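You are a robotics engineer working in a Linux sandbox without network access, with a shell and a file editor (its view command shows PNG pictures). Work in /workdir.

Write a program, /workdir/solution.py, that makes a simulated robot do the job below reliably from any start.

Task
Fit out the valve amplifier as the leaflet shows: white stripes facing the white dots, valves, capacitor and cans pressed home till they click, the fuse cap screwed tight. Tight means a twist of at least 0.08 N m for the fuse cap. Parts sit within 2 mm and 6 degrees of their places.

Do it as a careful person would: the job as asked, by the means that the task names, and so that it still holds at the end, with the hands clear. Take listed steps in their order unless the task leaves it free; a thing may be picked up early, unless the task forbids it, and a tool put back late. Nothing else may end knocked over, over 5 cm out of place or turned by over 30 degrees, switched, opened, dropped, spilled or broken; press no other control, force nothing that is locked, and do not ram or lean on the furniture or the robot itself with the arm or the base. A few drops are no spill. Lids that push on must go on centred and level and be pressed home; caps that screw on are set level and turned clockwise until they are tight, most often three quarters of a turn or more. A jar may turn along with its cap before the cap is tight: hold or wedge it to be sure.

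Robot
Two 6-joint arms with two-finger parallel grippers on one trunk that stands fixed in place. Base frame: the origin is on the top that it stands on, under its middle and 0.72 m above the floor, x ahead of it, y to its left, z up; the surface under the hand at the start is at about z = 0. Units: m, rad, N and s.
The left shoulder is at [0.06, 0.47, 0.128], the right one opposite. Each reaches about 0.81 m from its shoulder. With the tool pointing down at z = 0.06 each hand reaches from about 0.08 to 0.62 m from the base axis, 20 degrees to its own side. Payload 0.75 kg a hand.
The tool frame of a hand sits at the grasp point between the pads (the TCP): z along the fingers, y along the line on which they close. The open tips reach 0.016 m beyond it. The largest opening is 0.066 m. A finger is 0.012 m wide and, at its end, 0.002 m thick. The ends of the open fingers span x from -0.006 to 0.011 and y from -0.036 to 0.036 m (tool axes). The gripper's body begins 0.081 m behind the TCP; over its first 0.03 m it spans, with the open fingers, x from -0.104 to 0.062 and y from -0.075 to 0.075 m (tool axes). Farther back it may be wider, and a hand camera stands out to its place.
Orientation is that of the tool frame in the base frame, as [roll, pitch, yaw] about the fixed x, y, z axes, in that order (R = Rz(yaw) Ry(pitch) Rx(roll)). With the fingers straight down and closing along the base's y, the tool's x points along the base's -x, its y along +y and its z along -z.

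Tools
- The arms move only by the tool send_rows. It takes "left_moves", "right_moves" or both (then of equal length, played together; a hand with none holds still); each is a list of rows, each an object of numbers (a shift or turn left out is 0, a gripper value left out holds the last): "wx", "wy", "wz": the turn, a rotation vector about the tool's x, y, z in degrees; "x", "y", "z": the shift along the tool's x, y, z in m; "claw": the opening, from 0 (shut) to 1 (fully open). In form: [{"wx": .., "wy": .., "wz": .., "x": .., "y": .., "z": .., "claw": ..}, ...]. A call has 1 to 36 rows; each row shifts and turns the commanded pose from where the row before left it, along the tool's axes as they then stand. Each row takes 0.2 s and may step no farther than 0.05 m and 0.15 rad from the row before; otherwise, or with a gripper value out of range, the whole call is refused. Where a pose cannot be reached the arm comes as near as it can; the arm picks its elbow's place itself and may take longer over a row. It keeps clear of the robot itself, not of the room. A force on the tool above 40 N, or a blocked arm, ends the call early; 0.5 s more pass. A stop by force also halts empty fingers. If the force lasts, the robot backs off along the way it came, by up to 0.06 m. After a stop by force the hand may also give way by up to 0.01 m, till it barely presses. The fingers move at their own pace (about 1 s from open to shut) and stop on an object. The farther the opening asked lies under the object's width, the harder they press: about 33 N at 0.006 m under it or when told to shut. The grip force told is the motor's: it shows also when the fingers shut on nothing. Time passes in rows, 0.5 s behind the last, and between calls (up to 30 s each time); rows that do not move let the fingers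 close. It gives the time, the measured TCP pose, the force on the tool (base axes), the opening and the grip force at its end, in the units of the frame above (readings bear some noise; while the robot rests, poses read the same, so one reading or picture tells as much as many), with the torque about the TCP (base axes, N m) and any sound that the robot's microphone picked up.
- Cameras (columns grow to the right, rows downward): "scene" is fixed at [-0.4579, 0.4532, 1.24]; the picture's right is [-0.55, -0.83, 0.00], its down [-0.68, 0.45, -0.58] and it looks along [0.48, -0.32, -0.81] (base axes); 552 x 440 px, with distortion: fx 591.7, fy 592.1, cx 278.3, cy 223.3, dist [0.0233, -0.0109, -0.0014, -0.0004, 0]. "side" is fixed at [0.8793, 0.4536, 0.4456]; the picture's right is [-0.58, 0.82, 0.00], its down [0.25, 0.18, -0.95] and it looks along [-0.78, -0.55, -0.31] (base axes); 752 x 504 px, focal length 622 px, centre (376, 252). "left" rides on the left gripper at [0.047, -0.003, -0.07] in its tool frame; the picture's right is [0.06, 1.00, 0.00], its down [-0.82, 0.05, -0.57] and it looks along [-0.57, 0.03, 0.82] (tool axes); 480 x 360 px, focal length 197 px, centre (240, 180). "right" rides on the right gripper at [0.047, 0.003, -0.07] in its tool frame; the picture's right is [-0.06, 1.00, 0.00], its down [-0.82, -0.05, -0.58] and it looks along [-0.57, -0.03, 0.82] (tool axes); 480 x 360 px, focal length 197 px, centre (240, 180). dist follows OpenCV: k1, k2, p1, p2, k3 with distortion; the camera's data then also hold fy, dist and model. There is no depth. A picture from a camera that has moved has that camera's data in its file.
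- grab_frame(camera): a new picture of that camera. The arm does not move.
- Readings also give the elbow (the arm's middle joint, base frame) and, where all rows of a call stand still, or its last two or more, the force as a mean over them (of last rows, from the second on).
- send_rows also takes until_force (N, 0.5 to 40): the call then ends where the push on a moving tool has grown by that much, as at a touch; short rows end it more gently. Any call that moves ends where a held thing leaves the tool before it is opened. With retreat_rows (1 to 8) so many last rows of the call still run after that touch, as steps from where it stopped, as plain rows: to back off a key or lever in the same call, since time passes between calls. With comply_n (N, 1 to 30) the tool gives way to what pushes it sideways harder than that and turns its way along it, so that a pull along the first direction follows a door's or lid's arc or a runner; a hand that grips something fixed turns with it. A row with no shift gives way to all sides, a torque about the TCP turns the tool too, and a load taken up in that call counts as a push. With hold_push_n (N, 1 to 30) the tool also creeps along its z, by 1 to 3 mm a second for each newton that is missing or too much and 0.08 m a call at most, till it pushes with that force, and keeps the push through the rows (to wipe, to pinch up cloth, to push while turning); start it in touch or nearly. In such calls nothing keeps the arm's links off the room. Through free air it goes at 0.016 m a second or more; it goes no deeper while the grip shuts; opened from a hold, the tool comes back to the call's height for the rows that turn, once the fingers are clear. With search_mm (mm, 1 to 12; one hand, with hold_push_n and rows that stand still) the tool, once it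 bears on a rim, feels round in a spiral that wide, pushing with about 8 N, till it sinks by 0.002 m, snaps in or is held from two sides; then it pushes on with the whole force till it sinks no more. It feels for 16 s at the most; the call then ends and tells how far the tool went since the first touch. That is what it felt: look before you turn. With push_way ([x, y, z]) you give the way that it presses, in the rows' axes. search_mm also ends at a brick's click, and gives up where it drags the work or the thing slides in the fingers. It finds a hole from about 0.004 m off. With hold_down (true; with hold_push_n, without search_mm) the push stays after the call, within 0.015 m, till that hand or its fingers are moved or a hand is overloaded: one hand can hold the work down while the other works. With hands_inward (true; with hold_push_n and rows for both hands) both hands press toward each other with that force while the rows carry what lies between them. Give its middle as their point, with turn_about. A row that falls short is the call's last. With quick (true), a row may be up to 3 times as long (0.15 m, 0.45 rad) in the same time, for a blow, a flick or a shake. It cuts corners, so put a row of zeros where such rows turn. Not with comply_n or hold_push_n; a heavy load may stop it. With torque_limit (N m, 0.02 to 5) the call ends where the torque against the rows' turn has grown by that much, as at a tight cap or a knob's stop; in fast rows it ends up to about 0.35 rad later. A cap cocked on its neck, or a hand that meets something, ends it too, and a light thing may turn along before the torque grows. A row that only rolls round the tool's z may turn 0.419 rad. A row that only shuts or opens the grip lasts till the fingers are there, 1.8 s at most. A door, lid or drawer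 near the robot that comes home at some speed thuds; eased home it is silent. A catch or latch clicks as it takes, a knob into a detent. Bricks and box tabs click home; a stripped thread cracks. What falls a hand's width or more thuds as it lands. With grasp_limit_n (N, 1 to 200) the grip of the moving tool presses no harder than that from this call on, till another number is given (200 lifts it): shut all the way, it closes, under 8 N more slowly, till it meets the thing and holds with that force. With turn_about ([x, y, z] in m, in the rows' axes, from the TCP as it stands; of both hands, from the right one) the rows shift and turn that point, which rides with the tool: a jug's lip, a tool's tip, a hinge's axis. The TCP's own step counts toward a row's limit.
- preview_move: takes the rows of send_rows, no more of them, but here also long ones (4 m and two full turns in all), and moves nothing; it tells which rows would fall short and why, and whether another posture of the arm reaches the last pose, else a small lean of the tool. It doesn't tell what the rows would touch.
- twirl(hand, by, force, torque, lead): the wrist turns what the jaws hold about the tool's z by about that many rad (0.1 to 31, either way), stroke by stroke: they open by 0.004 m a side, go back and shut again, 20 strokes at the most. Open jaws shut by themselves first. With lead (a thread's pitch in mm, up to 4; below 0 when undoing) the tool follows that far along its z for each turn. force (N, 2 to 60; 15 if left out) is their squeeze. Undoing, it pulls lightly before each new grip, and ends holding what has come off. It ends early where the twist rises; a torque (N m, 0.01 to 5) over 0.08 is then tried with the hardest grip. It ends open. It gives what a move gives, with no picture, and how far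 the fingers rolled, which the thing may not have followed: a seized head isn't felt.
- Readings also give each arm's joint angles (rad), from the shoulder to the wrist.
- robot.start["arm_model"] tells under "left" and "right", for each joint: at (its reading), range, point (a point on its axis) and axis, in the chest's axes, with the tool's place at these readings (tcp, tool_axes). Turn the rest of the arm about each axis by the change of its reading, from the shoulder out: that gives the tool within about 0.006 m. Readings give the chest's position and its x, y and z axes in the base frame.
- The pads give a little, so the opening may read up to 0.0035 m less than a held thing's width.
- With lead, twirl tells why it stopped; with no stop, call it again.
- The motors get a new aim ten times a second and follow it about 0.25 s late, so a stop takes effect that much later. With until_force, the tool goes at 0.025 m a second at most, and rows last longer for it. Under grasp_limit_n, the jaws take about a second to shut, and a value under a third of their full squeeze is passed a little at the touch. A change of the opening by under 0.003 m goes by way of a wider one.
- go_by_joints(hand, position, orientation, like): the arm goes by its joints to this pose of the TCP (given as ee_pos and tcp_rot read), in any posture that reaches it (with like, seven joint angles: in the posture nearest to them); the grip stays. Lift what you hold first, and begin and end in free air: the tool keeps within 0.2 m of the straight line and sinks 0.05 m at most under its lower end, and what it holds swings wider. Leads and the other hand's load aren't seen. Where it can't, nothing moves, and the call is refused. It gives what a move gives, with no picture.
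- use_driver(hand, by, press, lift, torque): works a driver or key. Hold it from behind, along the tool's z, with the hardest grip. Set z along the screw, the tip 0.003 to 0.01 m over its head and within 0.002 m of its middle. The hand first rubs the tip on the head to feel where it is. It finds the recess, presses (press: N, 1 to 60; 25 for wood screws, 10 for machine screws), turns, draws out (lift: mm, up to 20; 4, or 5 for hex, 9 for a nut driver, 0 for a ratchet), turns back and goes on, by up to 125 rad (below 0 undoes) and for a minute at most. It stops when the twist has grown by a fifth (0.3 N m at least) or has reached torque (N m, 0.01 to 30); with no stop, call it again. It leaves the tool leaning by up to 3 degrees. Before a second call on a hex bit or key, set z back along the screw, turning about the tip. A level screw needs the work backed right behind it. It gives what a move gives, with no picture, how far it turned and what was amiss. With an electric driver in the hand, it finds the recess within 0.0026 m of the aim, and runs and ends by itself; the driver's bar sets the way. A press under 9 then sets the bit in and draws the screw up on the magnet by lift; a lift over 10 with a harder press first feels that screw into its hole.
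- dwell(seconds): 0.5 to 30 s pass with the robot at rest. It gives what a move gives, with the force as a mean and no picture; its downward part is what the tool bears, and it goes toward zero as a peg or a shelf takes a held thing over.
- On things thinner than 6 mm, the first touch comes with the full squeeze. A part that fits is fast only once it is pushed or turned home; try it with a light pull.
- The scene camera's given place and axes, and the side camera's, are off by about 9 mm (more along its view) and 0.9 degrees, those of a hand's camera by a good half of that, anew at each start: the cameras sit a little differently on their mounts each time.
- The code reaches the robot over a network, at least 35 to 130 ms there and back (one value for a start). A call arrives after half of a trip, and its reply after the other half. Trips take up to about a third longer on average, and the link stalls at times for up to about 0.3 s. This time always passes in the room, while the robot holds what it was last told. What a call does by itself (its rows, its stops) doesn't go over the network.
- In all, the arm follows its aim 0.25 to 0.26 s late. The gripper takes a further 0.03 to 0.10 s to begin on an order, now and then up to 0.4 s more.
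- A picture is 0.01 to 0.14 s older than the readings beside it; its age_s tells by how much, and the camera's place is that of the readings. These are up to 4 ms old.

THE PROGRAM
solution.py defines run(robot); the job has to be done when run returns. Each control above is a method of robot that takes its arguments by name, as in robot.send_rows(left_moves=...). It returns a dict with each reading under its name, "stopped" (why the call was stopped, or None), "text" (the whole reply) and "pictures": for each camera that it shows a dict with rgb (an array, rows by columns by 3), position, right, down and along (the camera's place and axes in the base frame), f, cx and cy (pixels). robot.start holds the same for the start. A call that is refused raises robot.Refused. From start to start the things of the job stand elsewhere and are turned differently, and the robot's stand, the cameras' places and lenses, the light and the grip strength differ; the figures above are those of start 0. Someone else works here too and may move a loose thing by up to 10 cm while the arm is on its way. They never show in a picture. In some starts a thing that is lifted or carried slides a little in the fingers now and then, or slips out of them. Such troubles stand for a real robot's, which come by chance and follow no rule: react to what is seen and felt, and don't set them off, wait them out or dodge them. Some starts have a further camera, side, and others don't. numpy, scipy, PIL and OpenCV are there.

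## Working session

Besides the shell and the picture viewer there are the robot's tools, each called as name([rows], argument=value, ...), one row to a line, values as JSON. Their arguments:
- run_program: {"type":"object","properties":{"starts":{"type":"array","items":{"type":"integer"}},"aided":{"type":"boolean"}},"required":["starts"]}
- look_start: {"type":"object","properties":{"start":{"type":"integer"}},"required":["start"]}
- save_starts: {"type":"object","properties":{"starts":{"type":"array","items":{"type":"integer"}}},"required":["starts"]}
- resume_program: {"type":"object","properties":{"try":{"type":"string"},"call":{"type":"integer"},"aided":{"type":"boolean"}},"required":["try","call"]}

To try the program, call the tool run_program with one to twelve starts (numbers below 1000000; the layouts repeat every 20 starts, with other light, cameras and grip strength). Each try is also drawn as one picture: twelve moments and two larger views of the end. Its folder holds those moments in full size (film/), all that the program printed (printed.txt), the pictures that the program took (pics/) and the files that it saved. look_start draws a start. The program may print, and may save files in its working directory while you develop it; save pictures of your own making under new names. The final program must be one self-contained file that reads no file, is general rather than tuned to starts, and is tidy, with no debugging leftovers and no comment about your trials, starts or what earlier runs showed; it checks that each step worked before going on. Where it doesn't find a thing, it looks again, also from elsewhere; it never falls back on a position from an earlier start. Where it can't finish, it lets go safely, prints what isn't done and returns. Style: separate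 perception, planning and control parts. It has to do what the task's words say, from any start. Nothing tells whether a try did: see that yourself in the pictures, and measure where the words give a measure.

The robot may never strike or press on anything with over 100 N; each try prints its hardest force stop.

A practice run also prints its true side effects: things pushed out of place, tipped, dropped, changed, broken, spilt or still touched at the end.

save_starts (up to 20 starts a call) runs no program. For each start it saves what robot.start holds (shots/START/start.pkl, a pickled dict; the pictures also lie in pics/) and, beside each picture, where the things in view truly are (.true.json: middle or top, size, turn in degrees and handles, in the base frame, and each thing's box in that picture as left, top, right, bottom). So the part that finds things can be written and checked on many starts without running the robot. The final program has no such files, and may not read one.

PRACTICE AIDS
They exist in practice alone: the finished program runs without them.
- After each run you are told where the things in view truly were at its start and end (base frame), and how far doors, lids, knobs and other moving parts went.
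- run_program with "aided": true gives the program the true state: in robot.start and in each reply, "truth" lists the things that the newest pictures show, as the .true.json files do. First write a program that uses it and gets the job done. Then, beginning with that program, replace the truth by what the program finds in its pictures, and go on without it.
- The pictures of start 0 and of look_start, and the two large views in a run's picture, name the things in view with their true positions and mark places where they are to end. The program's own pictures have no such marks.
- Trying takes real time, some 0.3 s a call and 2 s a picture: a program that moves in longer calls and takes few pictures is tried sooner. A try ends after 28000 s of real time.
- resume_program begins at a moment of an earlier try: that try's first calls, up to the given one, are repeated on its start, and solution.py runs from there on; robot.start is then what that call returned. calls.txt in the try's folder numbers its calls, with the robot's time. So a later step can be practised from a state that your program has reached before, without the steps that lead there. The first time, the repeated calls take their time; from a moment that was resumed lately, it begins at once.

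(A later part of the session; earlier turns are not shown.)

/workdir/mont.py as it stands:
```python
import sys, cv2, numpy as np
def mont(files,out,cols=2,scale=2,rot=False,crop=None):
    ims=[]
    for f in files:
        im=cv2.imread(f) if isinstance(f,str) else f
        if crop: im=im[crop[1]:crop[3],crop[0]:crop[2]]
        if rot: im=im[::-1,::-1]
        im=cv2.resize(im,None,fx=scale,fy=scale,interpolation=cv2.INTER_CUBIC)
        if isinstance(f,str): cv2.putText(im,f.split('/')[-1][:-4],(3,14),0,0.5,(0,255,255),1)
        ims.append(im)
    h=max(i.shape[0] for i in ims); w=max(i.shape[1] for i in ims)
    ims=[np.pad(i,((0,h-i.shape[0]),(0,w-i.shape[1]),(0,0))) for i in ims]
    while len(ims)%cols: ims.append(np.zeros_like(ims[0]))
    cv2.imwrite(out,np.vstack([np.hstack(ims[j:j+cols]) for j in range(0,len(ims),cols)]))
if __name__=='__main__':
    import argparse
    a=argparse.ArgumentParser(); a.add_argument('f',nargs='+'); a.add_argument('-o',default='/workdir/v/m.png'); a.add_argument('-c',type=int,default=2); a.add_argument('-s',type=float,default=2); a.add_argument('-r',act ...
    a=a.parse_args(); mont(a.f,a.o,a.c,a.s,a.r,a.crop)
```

View /workdir/v/a.png

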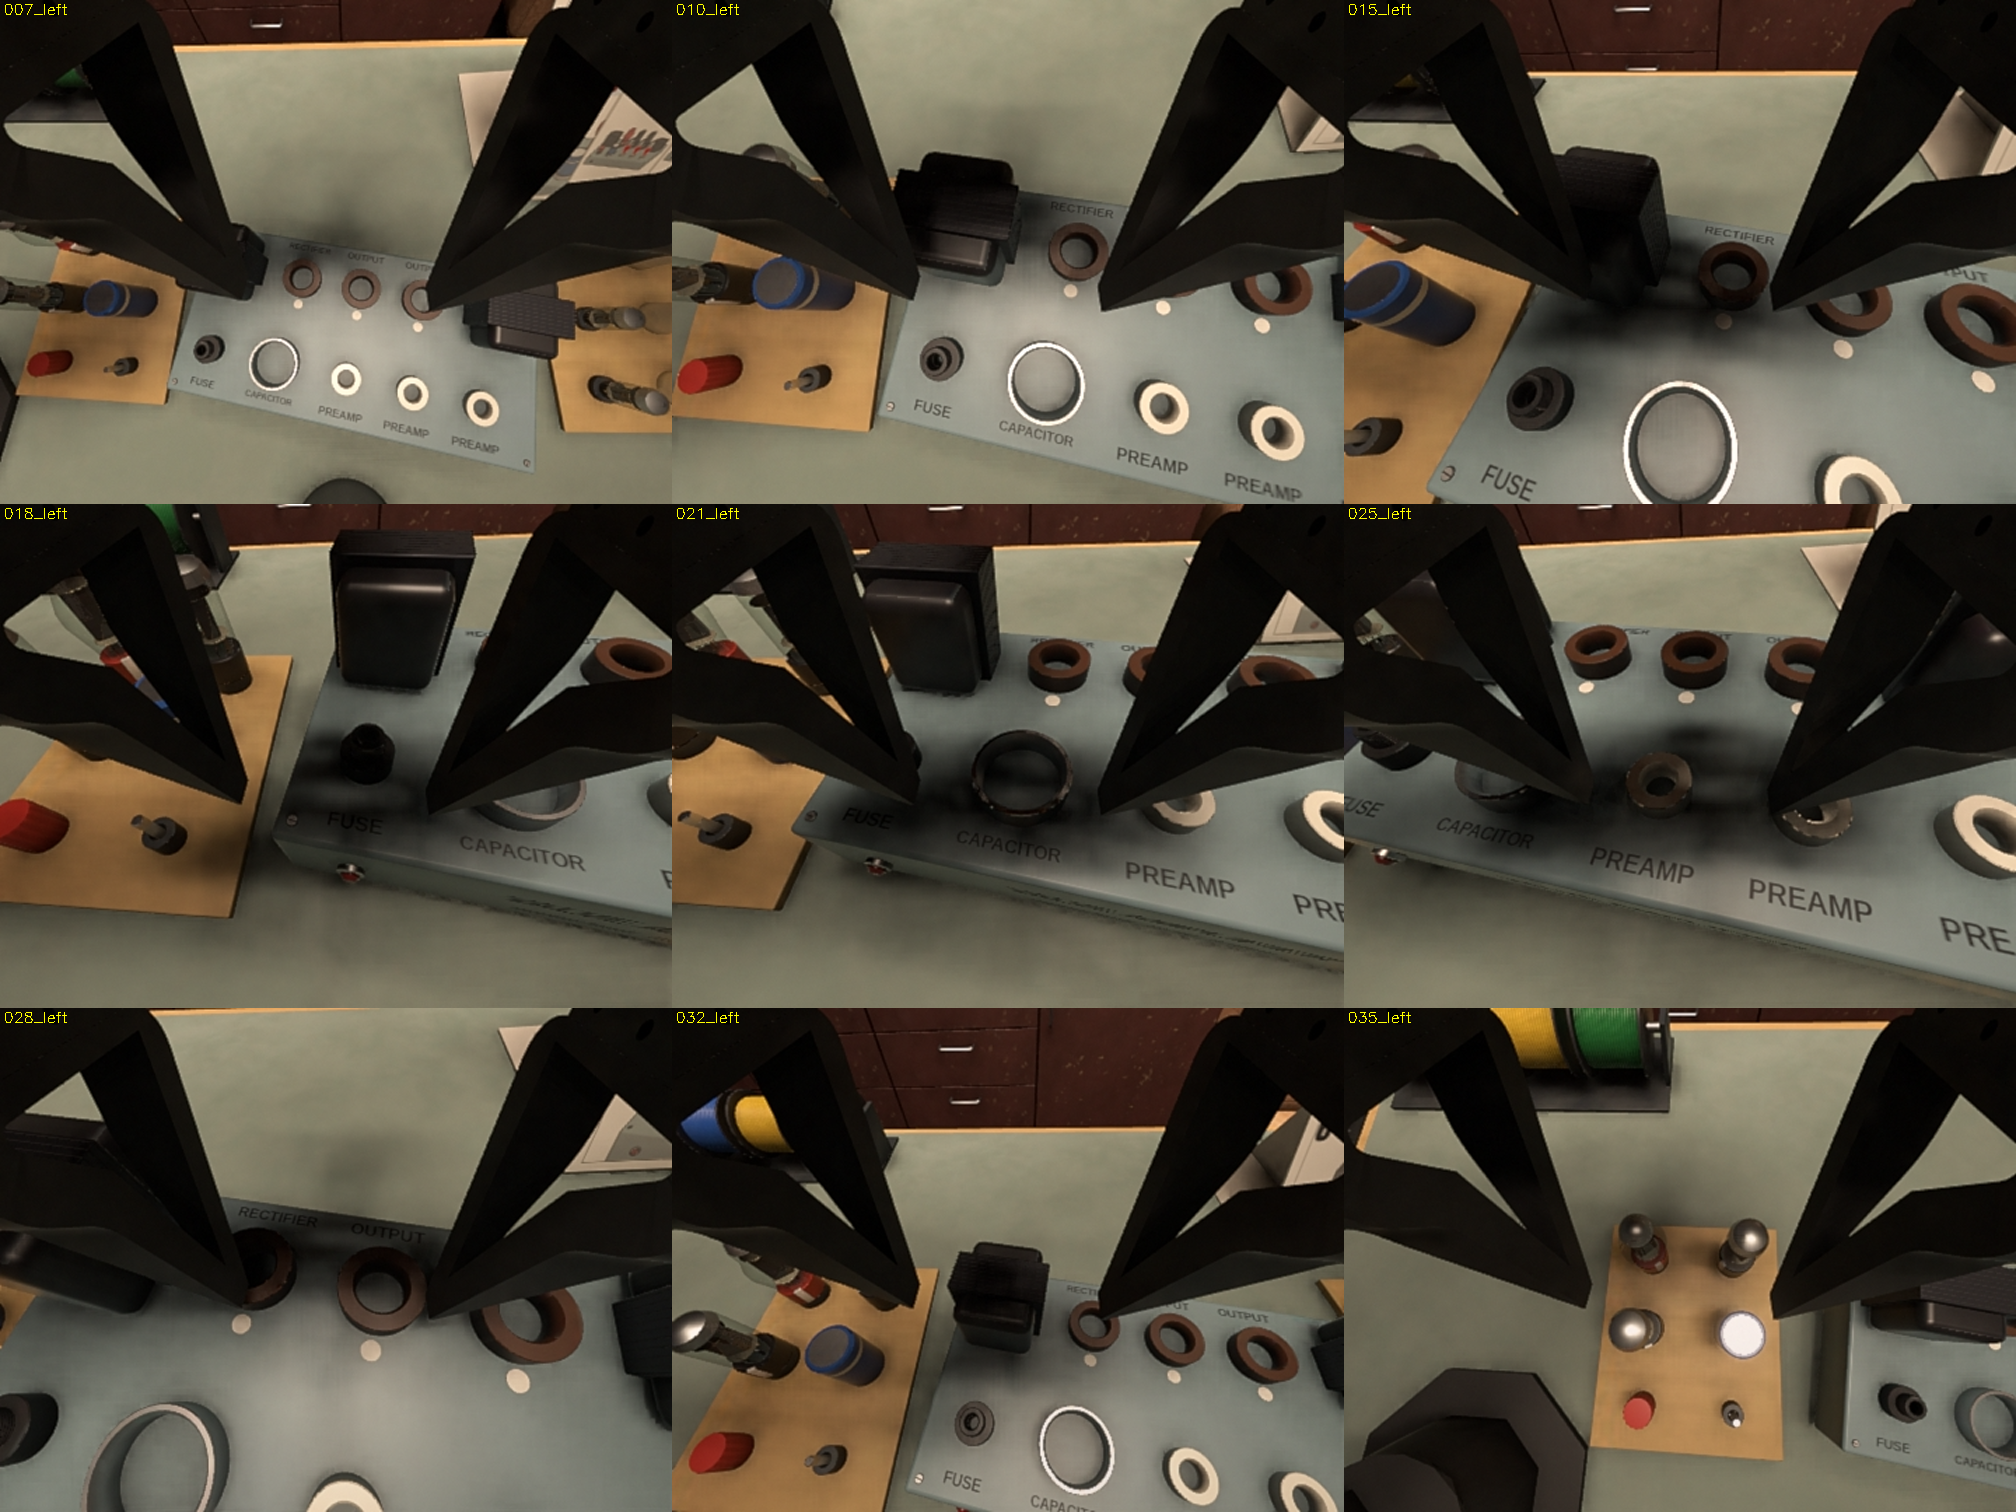

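View /workdir/v/b.png

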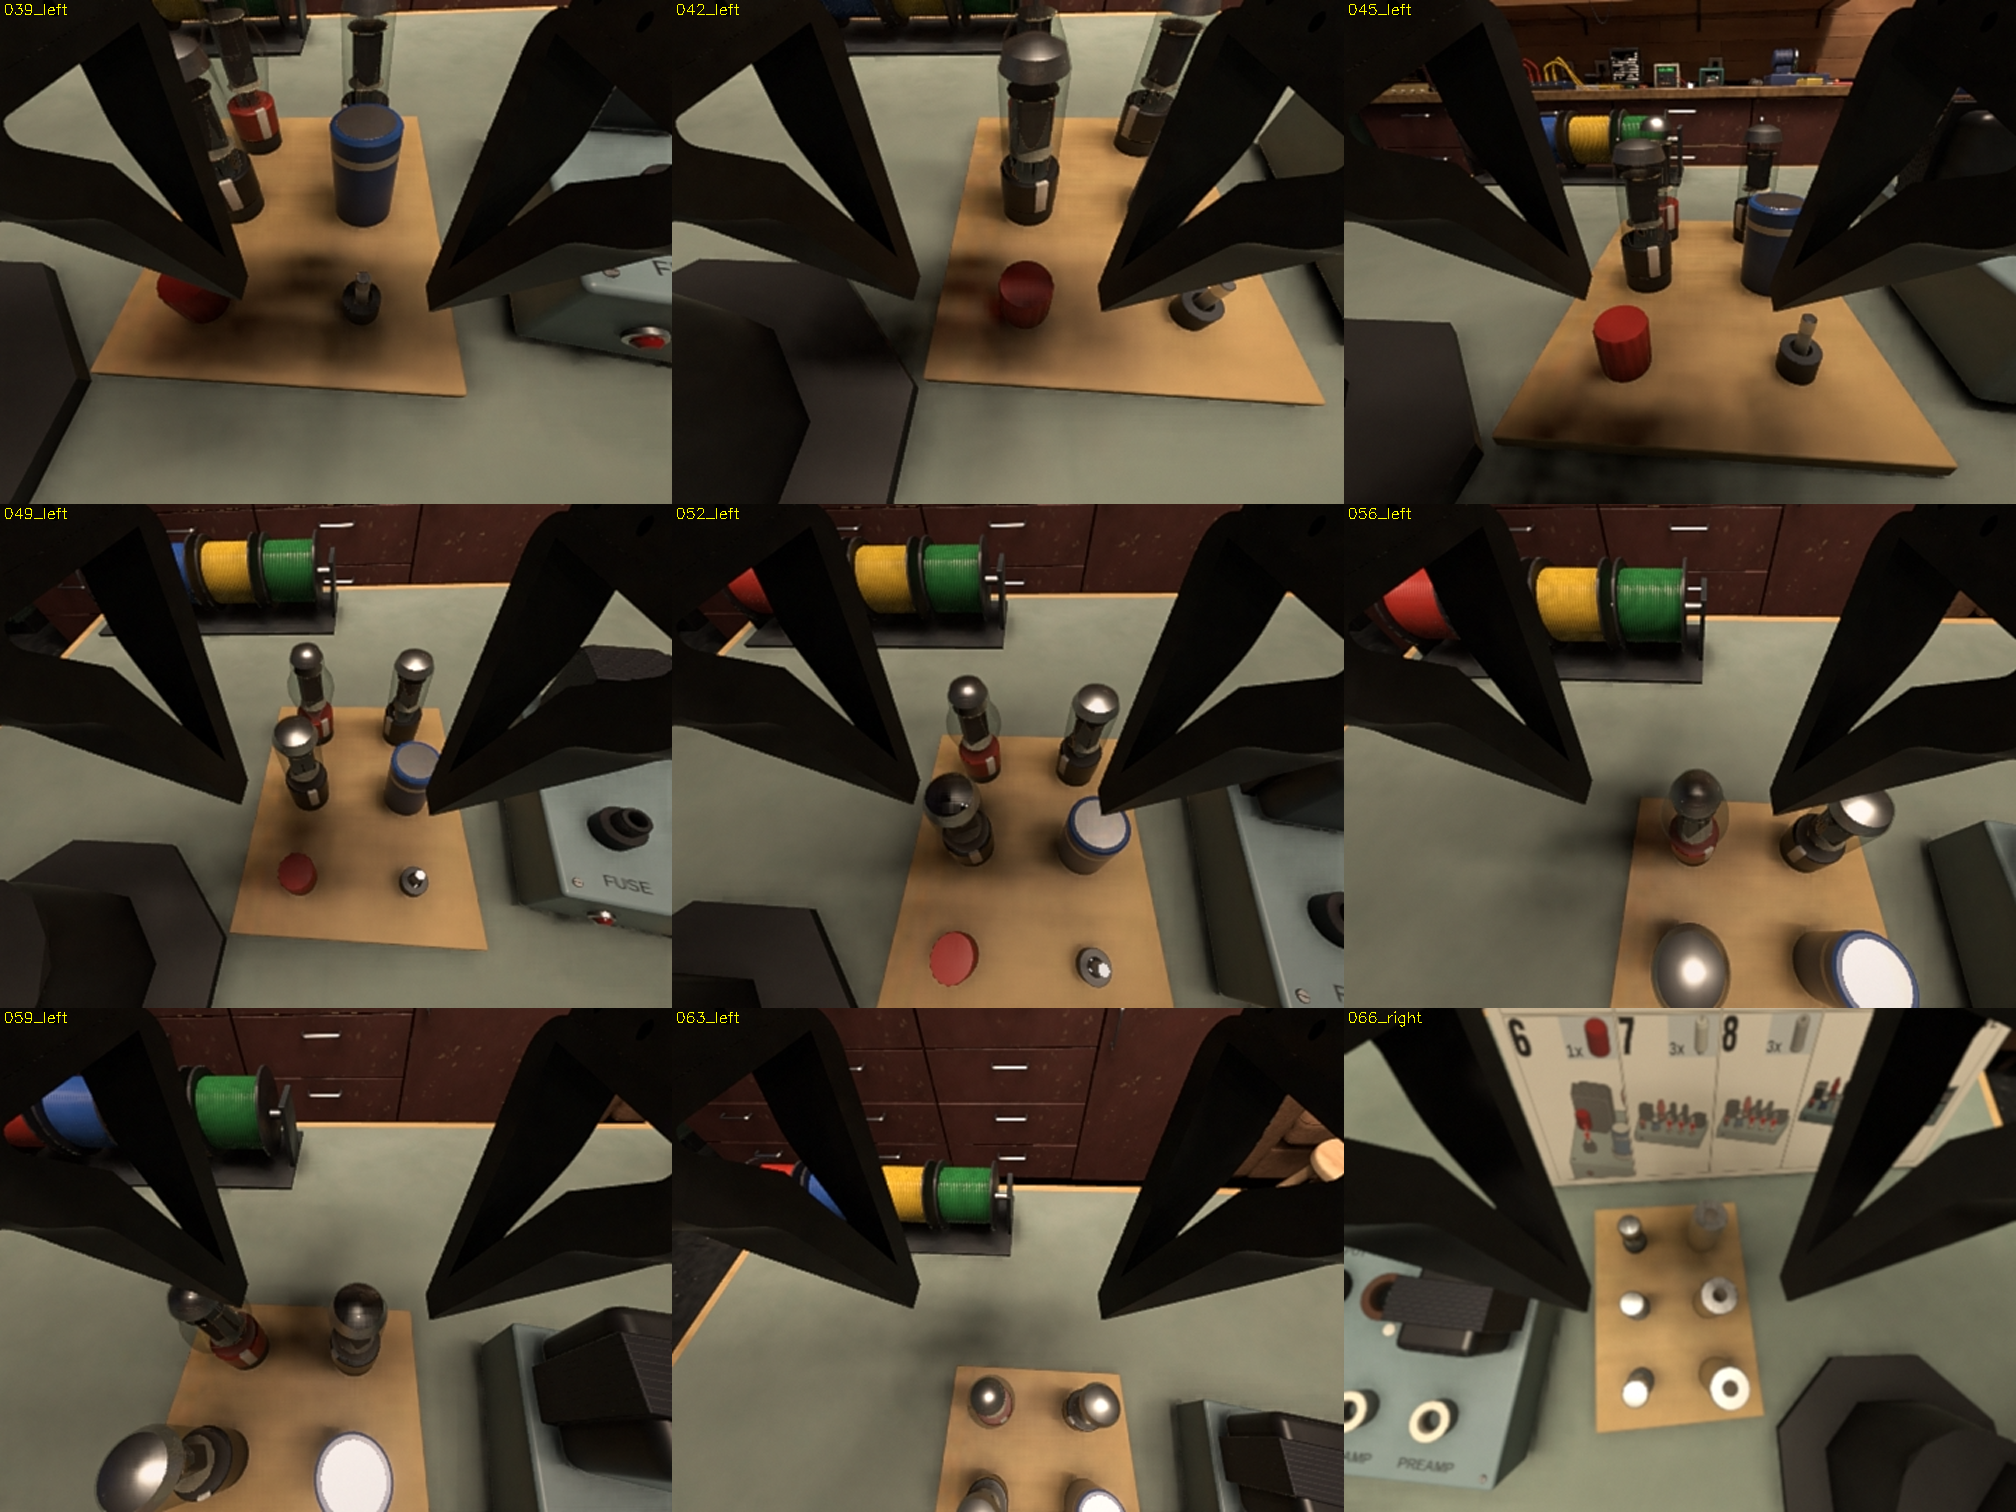

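```bash
cd /workdir; python3 - <<'E'
import pickle
L=pickle.load(open('runs/003_start0/log.pkl','rb'))
h,r,g=L[1]
print(r['text']); print(str(g['truth'])[:700]); print({k:v for k,v in g['pictures'][h].items() if k!='rgb'})
E
python3 - <<'E'
import cv2,numpy as np
def z(f,x0,y0,x1,y1,s,g=0.7):
    im=cv2.imread('/workdir/runs/003_start0/pics/'+f)[::-1,::-1][y0:y1,x0:x1]
    im=((im/255.)**g*255).astype(np.uint8)
    return cv2.resize(im,None,fx=s,fy=s,interpolation=cv2.INTER_CUBIC)
a=z('015_left.png',80,150,480,360,4)
b=z('028_left.png',80,130,480,340,4)
cv2.imwrite('/workdir/v/a.png',np.vstack([a,b]))
E
```

```text
clock: 5.6
left_ee_pos: [0.2107, 0.0002, 0.233]
left_tcp_rot: [3.124, -0.351, -3.138]
left_wrist_force: [-4.7, 12.0, -4.9]
left_mean force: [-5.65, 12.21, -5.55]
left_torque: [-0.18, -0.11, 0.05]
left_gripper_width: 0.0658
left_grip_force: 0.1
left_joint angles: [1.136, 0.702, 0.0, 0.522, 0.353, 2.058, 1.281]
left_elbow: [0.1623, 0.2538, 0.3196]
right_ee_pos: [0.2503, -0.2487, 0.2438]
right_tcp_rot: [-3.124, -0.014, 3.141]
right_wrist_force: [3.3, 4.5, 2.7]
right_mean force: [3.64, 4.24, 2.36]
right_torque: [-0.08, 0.1, 0.04]
right_gripper_width: 0.0662
right_grip_force: 0.2
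right_joint angles: [0.859, -0.208, 0.0, 1.747, 0.0, 1.627, 0.859]
right_elbow: [0.0587, -0.4736, 0.4323]
chest position: [0.0001, 0.0002, 0.1278]
chest axes: [[1.0, 0.0, 0.0], [0.0, 1.0, 0.0], [0.0, 0.0, 1.0]]
[{'name': 'amplifier chassis', 'centre': [0.189, -0.002, 0.058], 'size': [0.32, 0.16, 0.116], 'yaw': -98.0, 'tilt': 0, 'foot_top_z': [0.0, 0.116]}, {'name': 'ceramic fuse', 'centre': [0.142, 0.24, 0.025], 'size': [0.006, 0.006, 0.032], 'yaw': -90.0, 'tilt': 0, 'foot_top_z': [0.009, 0.041]}, {'name': 'rectifier valve', 'centre': [0.278, 0.32, 0.059], 'size': [0.039, 0.039, 0.098], 'yaw': -50.0, 'tilt': 0, 'foot_top_z': [0.01, 0.108]}, {'name': 'output valve', 'centre': [0.278, 0.24, 0.056], 'size': [0.033, 0.033, 0.091], 'yaw': -145.0, 'tilt': 0, 'foot_top_z': [0.01, 0.101]}, {'name': 'output valve', 'centre': [0.21, 0.32, 0.056], 'size': [0.033, 0.033, 0.091], 'yaw': -65.0, 'tilt': 0, 'foot_
{'position': array([ 0.1904, -0.0035,  0.3143]), 'right': array([-0.054 ,  0.9979,  0.0367]), 'down': array([0.9648, 0.0427, 0.2596]), 'along': array([ 0.2574,  0.0494, -0.965 ]), 'f': 197.2, 'cx': 240.0, 'cy': 180.0, 'age_s': 0.1}
```

View /workdir/v/a.png

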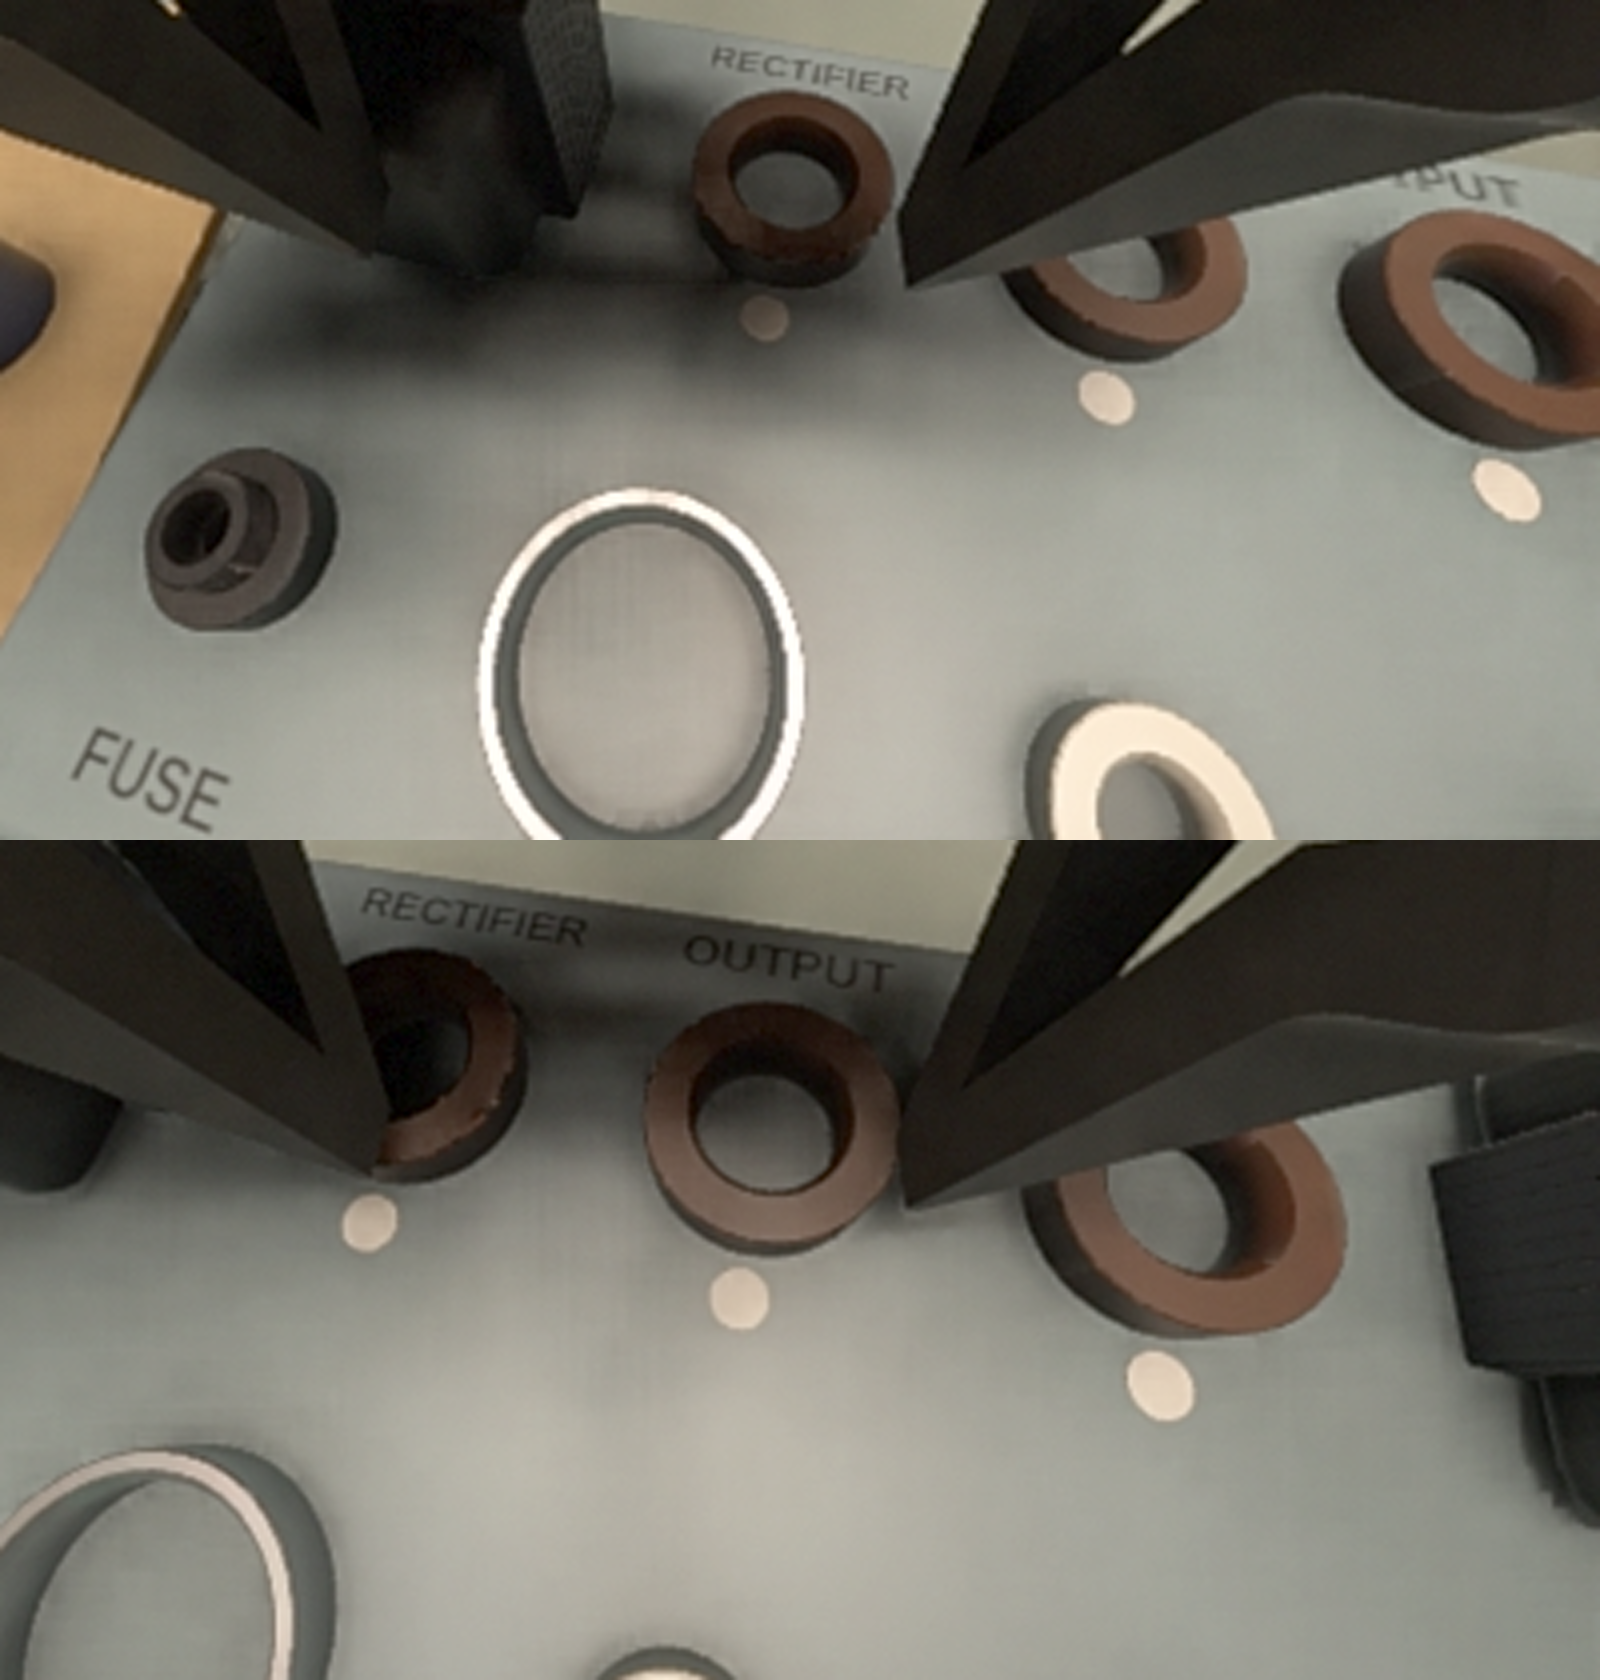

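```bash
cd /workdir; cat > geo.py <<'E'
import numpy as np, cv2, pickle, json
from scipy.spatial.transform import Rotation as Rot
def T(R=np.eye(3),p=(0,0,0)):
    M=np.eye(4); M[:3,:3]=R; M[:3,3]=p; return M
def inv(M):
    return T(M[:3,:3].T,-M[:3,:3].T@M[:3,3])
def ortho(R):
    u,_,v=np.linalg.svd(R); return u@v
def camT(p): return T(ortho(np.array([p['right'],p['down'],p['along']]).T),p['position'])
def toolT(r,h): return T(Rot.from_euler('xyz',r[h+'_tcp_rot']).as_matrix(),r[h+'_ee_pos'])
def expm(v): return T(Rot.from_rotvec(v[3:]).as_matrix(),v[:3])
def logm(M): return np.r_[M[:3,3],Rot.from_matrix(M[:3,:3]).as_rotvec()]
def app(M,P): return np.asarray(P)@M[:3,:3].T+M[:3,3]
def show(M): 
    v=logm(M); return 'mm %s deg %s'%(np.round(v[:3]*1e3,1),np.round(np.degrees(v[3:]),2))
def proj(p,C,P):
    q=app(inv(C),P); return np.c_[q[:,0]/q[:,2]*p['f']+p['cx'],q[:,1]/q[:,2]*p['f']+p['cy']]
E
python3 - <<'E'
from geo import *
for i in range(20):
    s=pickle.load(open(f'shots/{i}/start.pkl','rb'))
    o=[]
    for h in ('left','right'):
        p=s['pictures'][h]; o.append((p['f'],p['cx'],p['cy'],p.get('dist'),show(inv(toolT(s,h))@camT(p))))
    print(i,o,s['pictures']['scene']['f'],s['left_gripper_width'])
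import mont
mont.mont([f'shots/{i}/pics/000_{h}.png' for h in ('left','right') for i in range(1,11)],'v/a.png',5,0.8,True)
E
```

```text
0 [(197.2, 240.0, 180.0, None, 'mm [ 47.3  -2.7 -69.2] deg [-28.02 -26.37  83.69]'), (197.2, 240.0, 180.0, None, 'mm [ 46.    3.1 -70.2] deg [-26.88 -28.42  90.15]')] 591.7 0.0658
1 [(197.2, 240.0, 180.0, None, 'mm [ 47.3  -2.7 -69.7] deg [-28.06 -26.42  83.55]'), (197.2, 240.0, 180.0, None, 'mm [ 47.2   1.3 -70.4] deg [-26.96 -28.64  90.22]')] 591.7 0.0661
2 [(197.2, 240.0, 180.0, None, 'mm [ 47.4  -2.8 -69.3] deg [-28.15 -26.51  83.55]'), (197.2, 240.0, 180.0, None, 'mm [ 48.2   4.  -70.3] deg [-26.89 -28.52  90.11]')] 583.1 0.0659
3 [(197.2, 240.0, 180.0, None, 'mm [ 47.2  -2.8 -69.4] deg [-28.04 -26.46  83.59]'), (197.2, 240.0, 180.0, None, 'mm [ 48.1   2.7 -70.2] deg [-26.83 -28.5   90.19]')] 584.8 0.0658
4 [(197.2, 240.0, 180.0, None, 'mm [ 47.2  -2.7 -69.3] deg [-28.11 -26.49  83.66]'), (197.2, 240.0, 180.0, None, 'mm [ 48.4   3.8 -70.2] deg [-26.94 -28.64  90.32]')] 591.7 0.066
5 [(197.2, 240.0, 180.0, None, 'mm [ 47.3  -2.6 -69.4] deg [-28.02 -26.58  83.62]'), (197.2, 240.0, 180.0, None, 'mm [ 46.7   4.2 -70.5] deg [-26.91 -28.56  90.23]')] 586.2 0.066
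6 [(197.2, 240.0, 180.0, None, 'mm [ 47.2  -2.7 -69.6] deg [-27.96 -26.45  83.56]'), (197.2, 240.0, 180.0, None, 'mm [ 47.4   1.8 -70.2] deg [-26.84 -28.64  90.18]')] 591.7 0.066
7 [(197.2, 240.0, 180.0, None, 'mm [ 47.   -2.9 -69.5] deg [-27.96 -26.46  83.6 ]'), (197.2, 240.0, 180.0, None, 'mm [ 48.6   2.9 -70. ] deg [-26.86 -28.61  90.29]')] 591.7 0.066
8 [(197.2, 240.0, 180.0, None, 'mm [ 47.4  -2.8 -69.6] deg [-28.02 -26.4   83.6 ]'), (197.2, 240.0, 180.0, None, 'mm [ 46.4   3.3 -70.6] deg [-26.88 -28.5   90.28]')] 440.4 0.0659
9 [(197.2, 240.0, 180.0, None, 'mm [ 47.3  -2.8 -69.6] deg [-28.03 -26.45  83.67]'), (197.2, 240.0, 180.0, None, 'mm [ 48.7   3.2 -70.4] deg [-26.89 -28.54  90.26]')] 498.1 0.0662
10 [(197.2, 240.0, 180.0, None, 'mm [ 47.4  -3.2 -69.4] deg [-28.17 -26.33  83.62]'), (197.2, 240.0, 180.0, None, 'mm [ 48.7   4.1 -70.5] deg [-26.84 -28.52  90.18]')] 543.1 0.0659
11 [(197.2, 240.0, 180.0, None, 'mm [ 47.5  -3.2 -69.5] deg [-28.11 -26.45  83.58]'), (197.2, 240.0, 180.0, None, 'mm [ 47.5   4.3 -70.4] deg [-26.96 -28.57  90.12]')] 591.7 0.0659
12 [(197.2, 240.0, 180.0, None, 'mm [ 47.3  -2.9 -69.5] deg [-28.04 -26.44  83.59]'), (197.2, 240.0, 180.0, None, 'mm [ 48.2   1.7 -70.2] deg [-26.84 -28.53  90.24]')] 586.8 0.0659
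13 [(197.2, 240.0, 180.0, None, 'mm [ 46.9  -2.7 -69.1] deg [-28.04 -26.47  83.56]'), (197.2, 240.0, 180.0, None, 'mm [ 47.7   1.6 -70.7] deg [-26.9  -28.56  90.15]')] 478.9 0.0661
14 [(197.2, 240.0, 180.0, None, 'mm [ 47.2  -2.8 -69.5] deg [-28.04 -26.55  83.63]'), (197.2, 240.0, 180.0, None, 'mm [ 47.6   3.7 -70.5] deg [-26.88 -28.56  90.25]')] 552.9 0.0661
15 [(197.2, 240.0, 180.0, None, 'mm [ 47.1  -2.8 -69.4] deg [-28.01 -26.43  83.72]'), (197.2, 240.0, 180.0, None, 'mm [ 48.4   3.  -70.4] deg [-26.85 -28.57  90.19]')] 507.1 0.066
16 [(197.2, 240.0, 180.0, None, 'mm [ 47.3  -2.7 -69.8] deg [-28.07 -26.46  83.69]'), (197.2, 240.0, 180.0, None, 'mm [ 46.6   2.3 -70.2] deg [-26.86 -28.53  90.23]')] 591.7 0.0662
17 [(197.2, 240.0, 180.0, None, 'mm [ 47.4  -3.1 -69.8] deg [-28.08 -26.48  83.59]'), (197.2, 240.0, 180.0, None, 'mm [ 47.2   3.7 -70.3] deg [-26.84 -28.5   90.31]')] 554.0 0.066
18 [(197.2, 240.0, 180.0, None, 'mm [ 47.2  -2.6 -69.3] deg [-28.02 -26.39  83.72]'), (197.2, 240.0, 180.0, None, 'mm [ 48.6   1.7 -70.3] deg [-26.83 -28.43  90.27]')] 415.1 0.0659
19 [(197.2, 240.0, 180.0, None, 'mm [ 47.5  -2.7 -69.6] deg [-28.02 -26.32  83.61]'), (197.2, 240.0, 180.0, None, 'mm [ 45.9   1.6 -70.4] deg [-26.91 -28.46  90.15]')] 488.2 0.0659
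```

View /workdir/v/a.png

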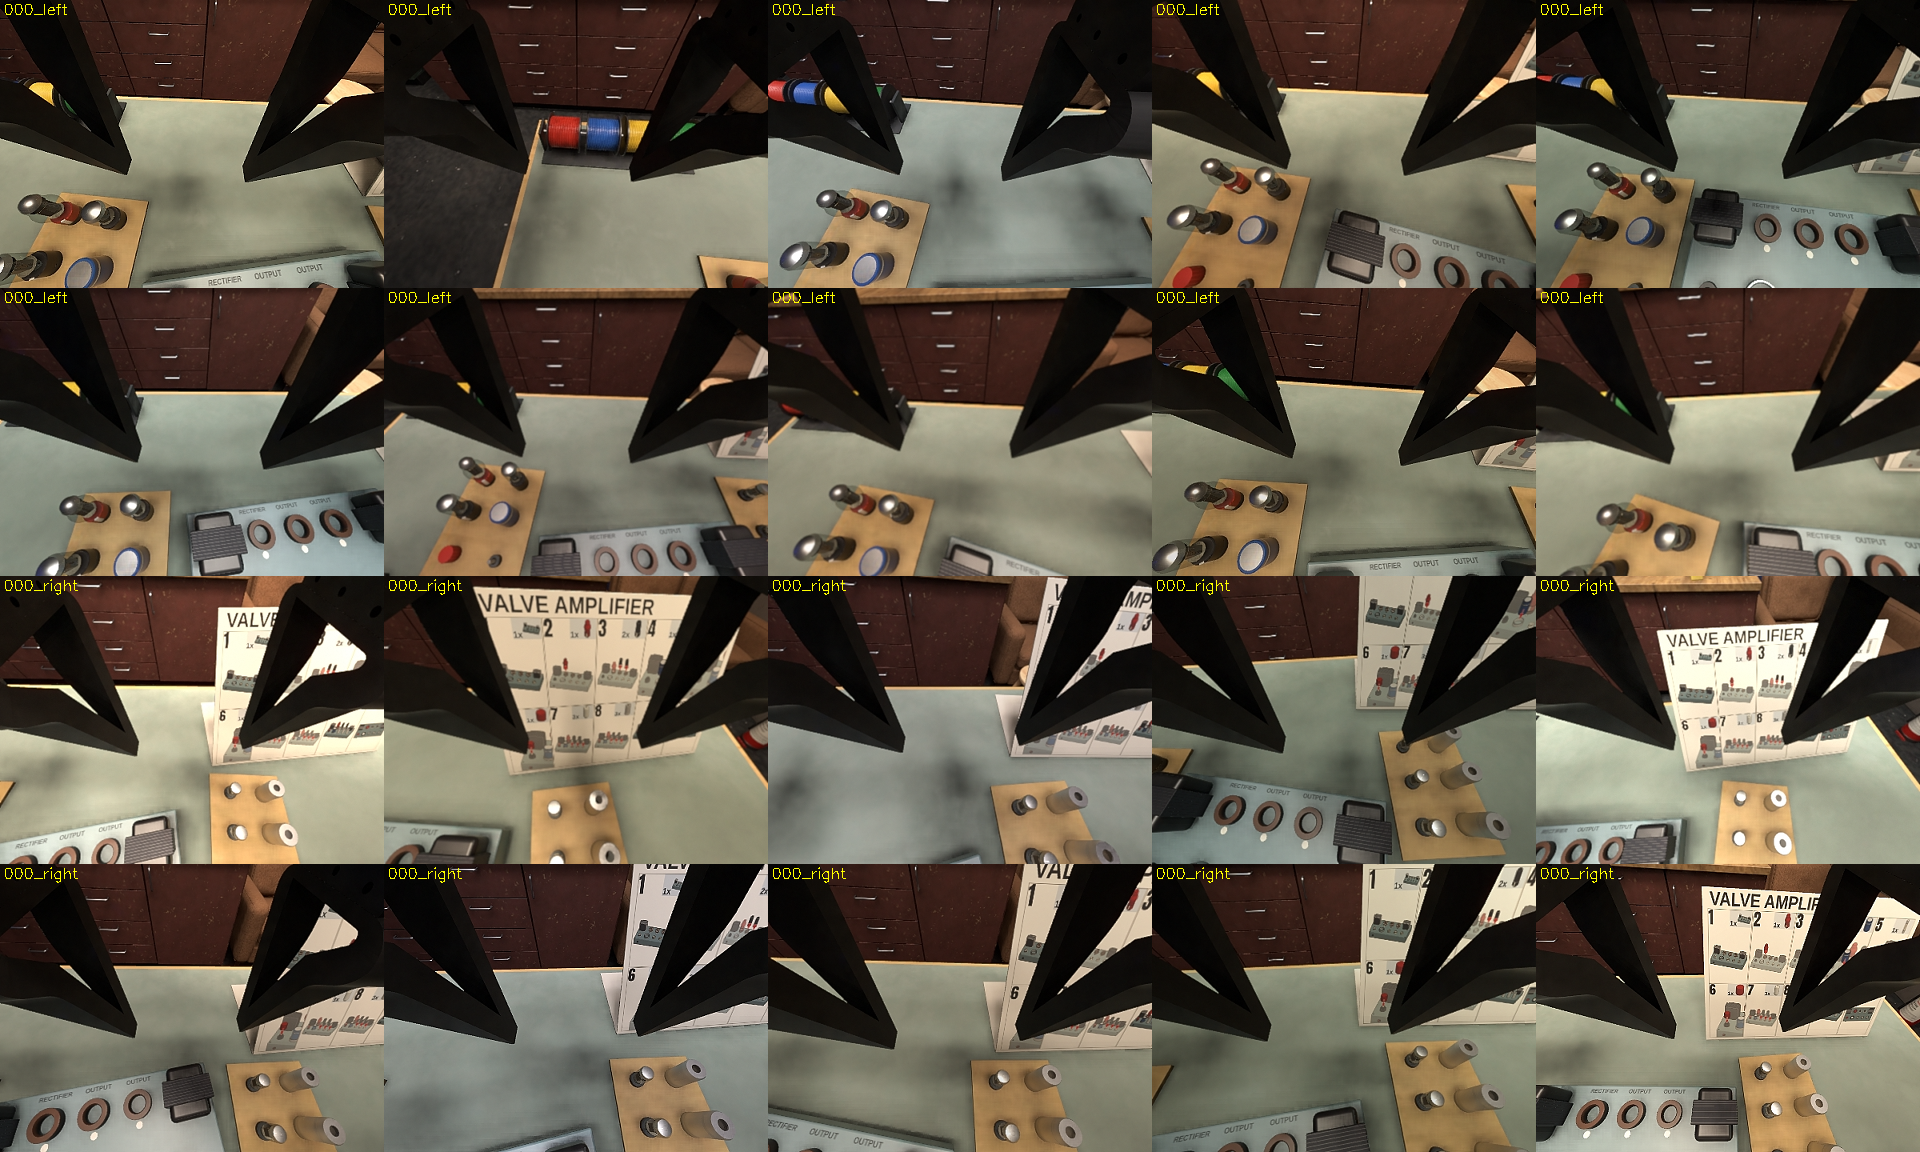

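```bash
cd /workdir; cat > b0.py <<'E'
from geo import *
from scipy.optimize import least_squares
L=pickle.load(open('runs/003_start0/log.pkl','rb'))
Ch=T(Rot.from_euler('z',-98,degrees=True).as_matrix(),[0.189,-0.002,0])
def px(p,ox,oy): return np.array([479-((p[0]-ox+.5)/1.4-.5),359-((p[1]-oy+.5)/1.4-.5)])
obs={1:((0,0),dict(b0=(302,277),b1=(361,288),b2=(421,299),d0=(298,304),d1=(357,315),d2=(418,327),w0=(346,379),w1=(412,393),w2=(482,408),c=(273,363),f=(204,348),fl=(168,385),fr=(536,472))),
2:((672,0),dict(b0=(1079,250),b2=(1276,283),d0=(1071,291),d1=(1163,308),d2=(1262,326),w0=(1164,406),w1=(1278,432),c=(1046,381),f=(938,359),fl=(878,413))),
8:((672,1008),dict(b0=(1094,1324),b1=(1176,1340),b2=(1267,1356),d0=(1090,1361),d1=(1174,1377),d2=(1265,1394),w0=(1195,1478),c=(1076,1452),f=(972,1423),fl=(906,1487))),
5:((672,504),dict(b0=(1059,657),d0=(1052,700),c=(1020,768),fl=(792,829),w0=(1183,803))),
6:((1344,504),dict(b0=(1595,643),b1=(1694,649),d0=(1586,687),d1=(1686,697),w0=(1661,780),w2=(1992,824),c=(1495,772)))}
def pts(m):
    H=m[0]; P={}
    for i in range(3):
        P[f'b{i}']=[m[1]+i*m[2],m[3],H+m[4]]; P[f'd{i}']=[m[1]+i*m[2],m[5],H]; P[f'w{i}']=[m[6]+i*m[7],m[8],H+m[9]]
    P['c']=[m[10],m[11],H+m[12]];P['f']=[m[13],m[14],H+m[15]];P['fl']=[-.16,-.08,H];P['fr']=[.16,-.08,H]
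    return P
m0=np.array([.05,-.05,.05,.04,.01,.015,0,.055,-.04,.008,-.06,-.04,.012,-.125,-.04,.02])
def res(x):
    P=pts(x[:16]); r=[(x[0]-.05)*1e3]
    for k,(i,(o,d)) in enumerate(obs.items()):
        p=L[i][2]['pictures']['left']; C=inv(Ch)@camT(p)@expm(x[16+6*k:22+6*k])
        for n,u in d.items(): r+=list(proj(p,C,[P[n]])[0]-px(u,*o))
    return np.array(r)
s=least_squares(res,np.r_[m0,np.zeros(6*len(obs))],loss='soft_l1')
print(np.round(s.x[:16]*1e3,1),np.std(s.fun))
for k in range(len(obs)): print(show(expm(s.x[16+6*k:22+6*k])))
E
python3 b0.py
```

```text
[  50.   -56.6   58.3   39.    11.3   14.6    1.    56.7  -41.5    9.3
  -66.   -42.6   17.3 -127.6  -41.2   18.7] 1.5783089542246462
mm [  2.3 -16.6 -13.8] deg [-4.82  1.25  0.61]
mm [ 9.9 -6.1 -5.4] deg [-2.64  0.06 -0.27]
mm [10.4  0.2 -1. ] deg [-0.29  0.21 -0.07]
mm [9.  6.5 3. ] deg [1.89 0.2  0.65]
mm [5.2 4.2 0.8] deg [1.38 0.69 2.03]
```

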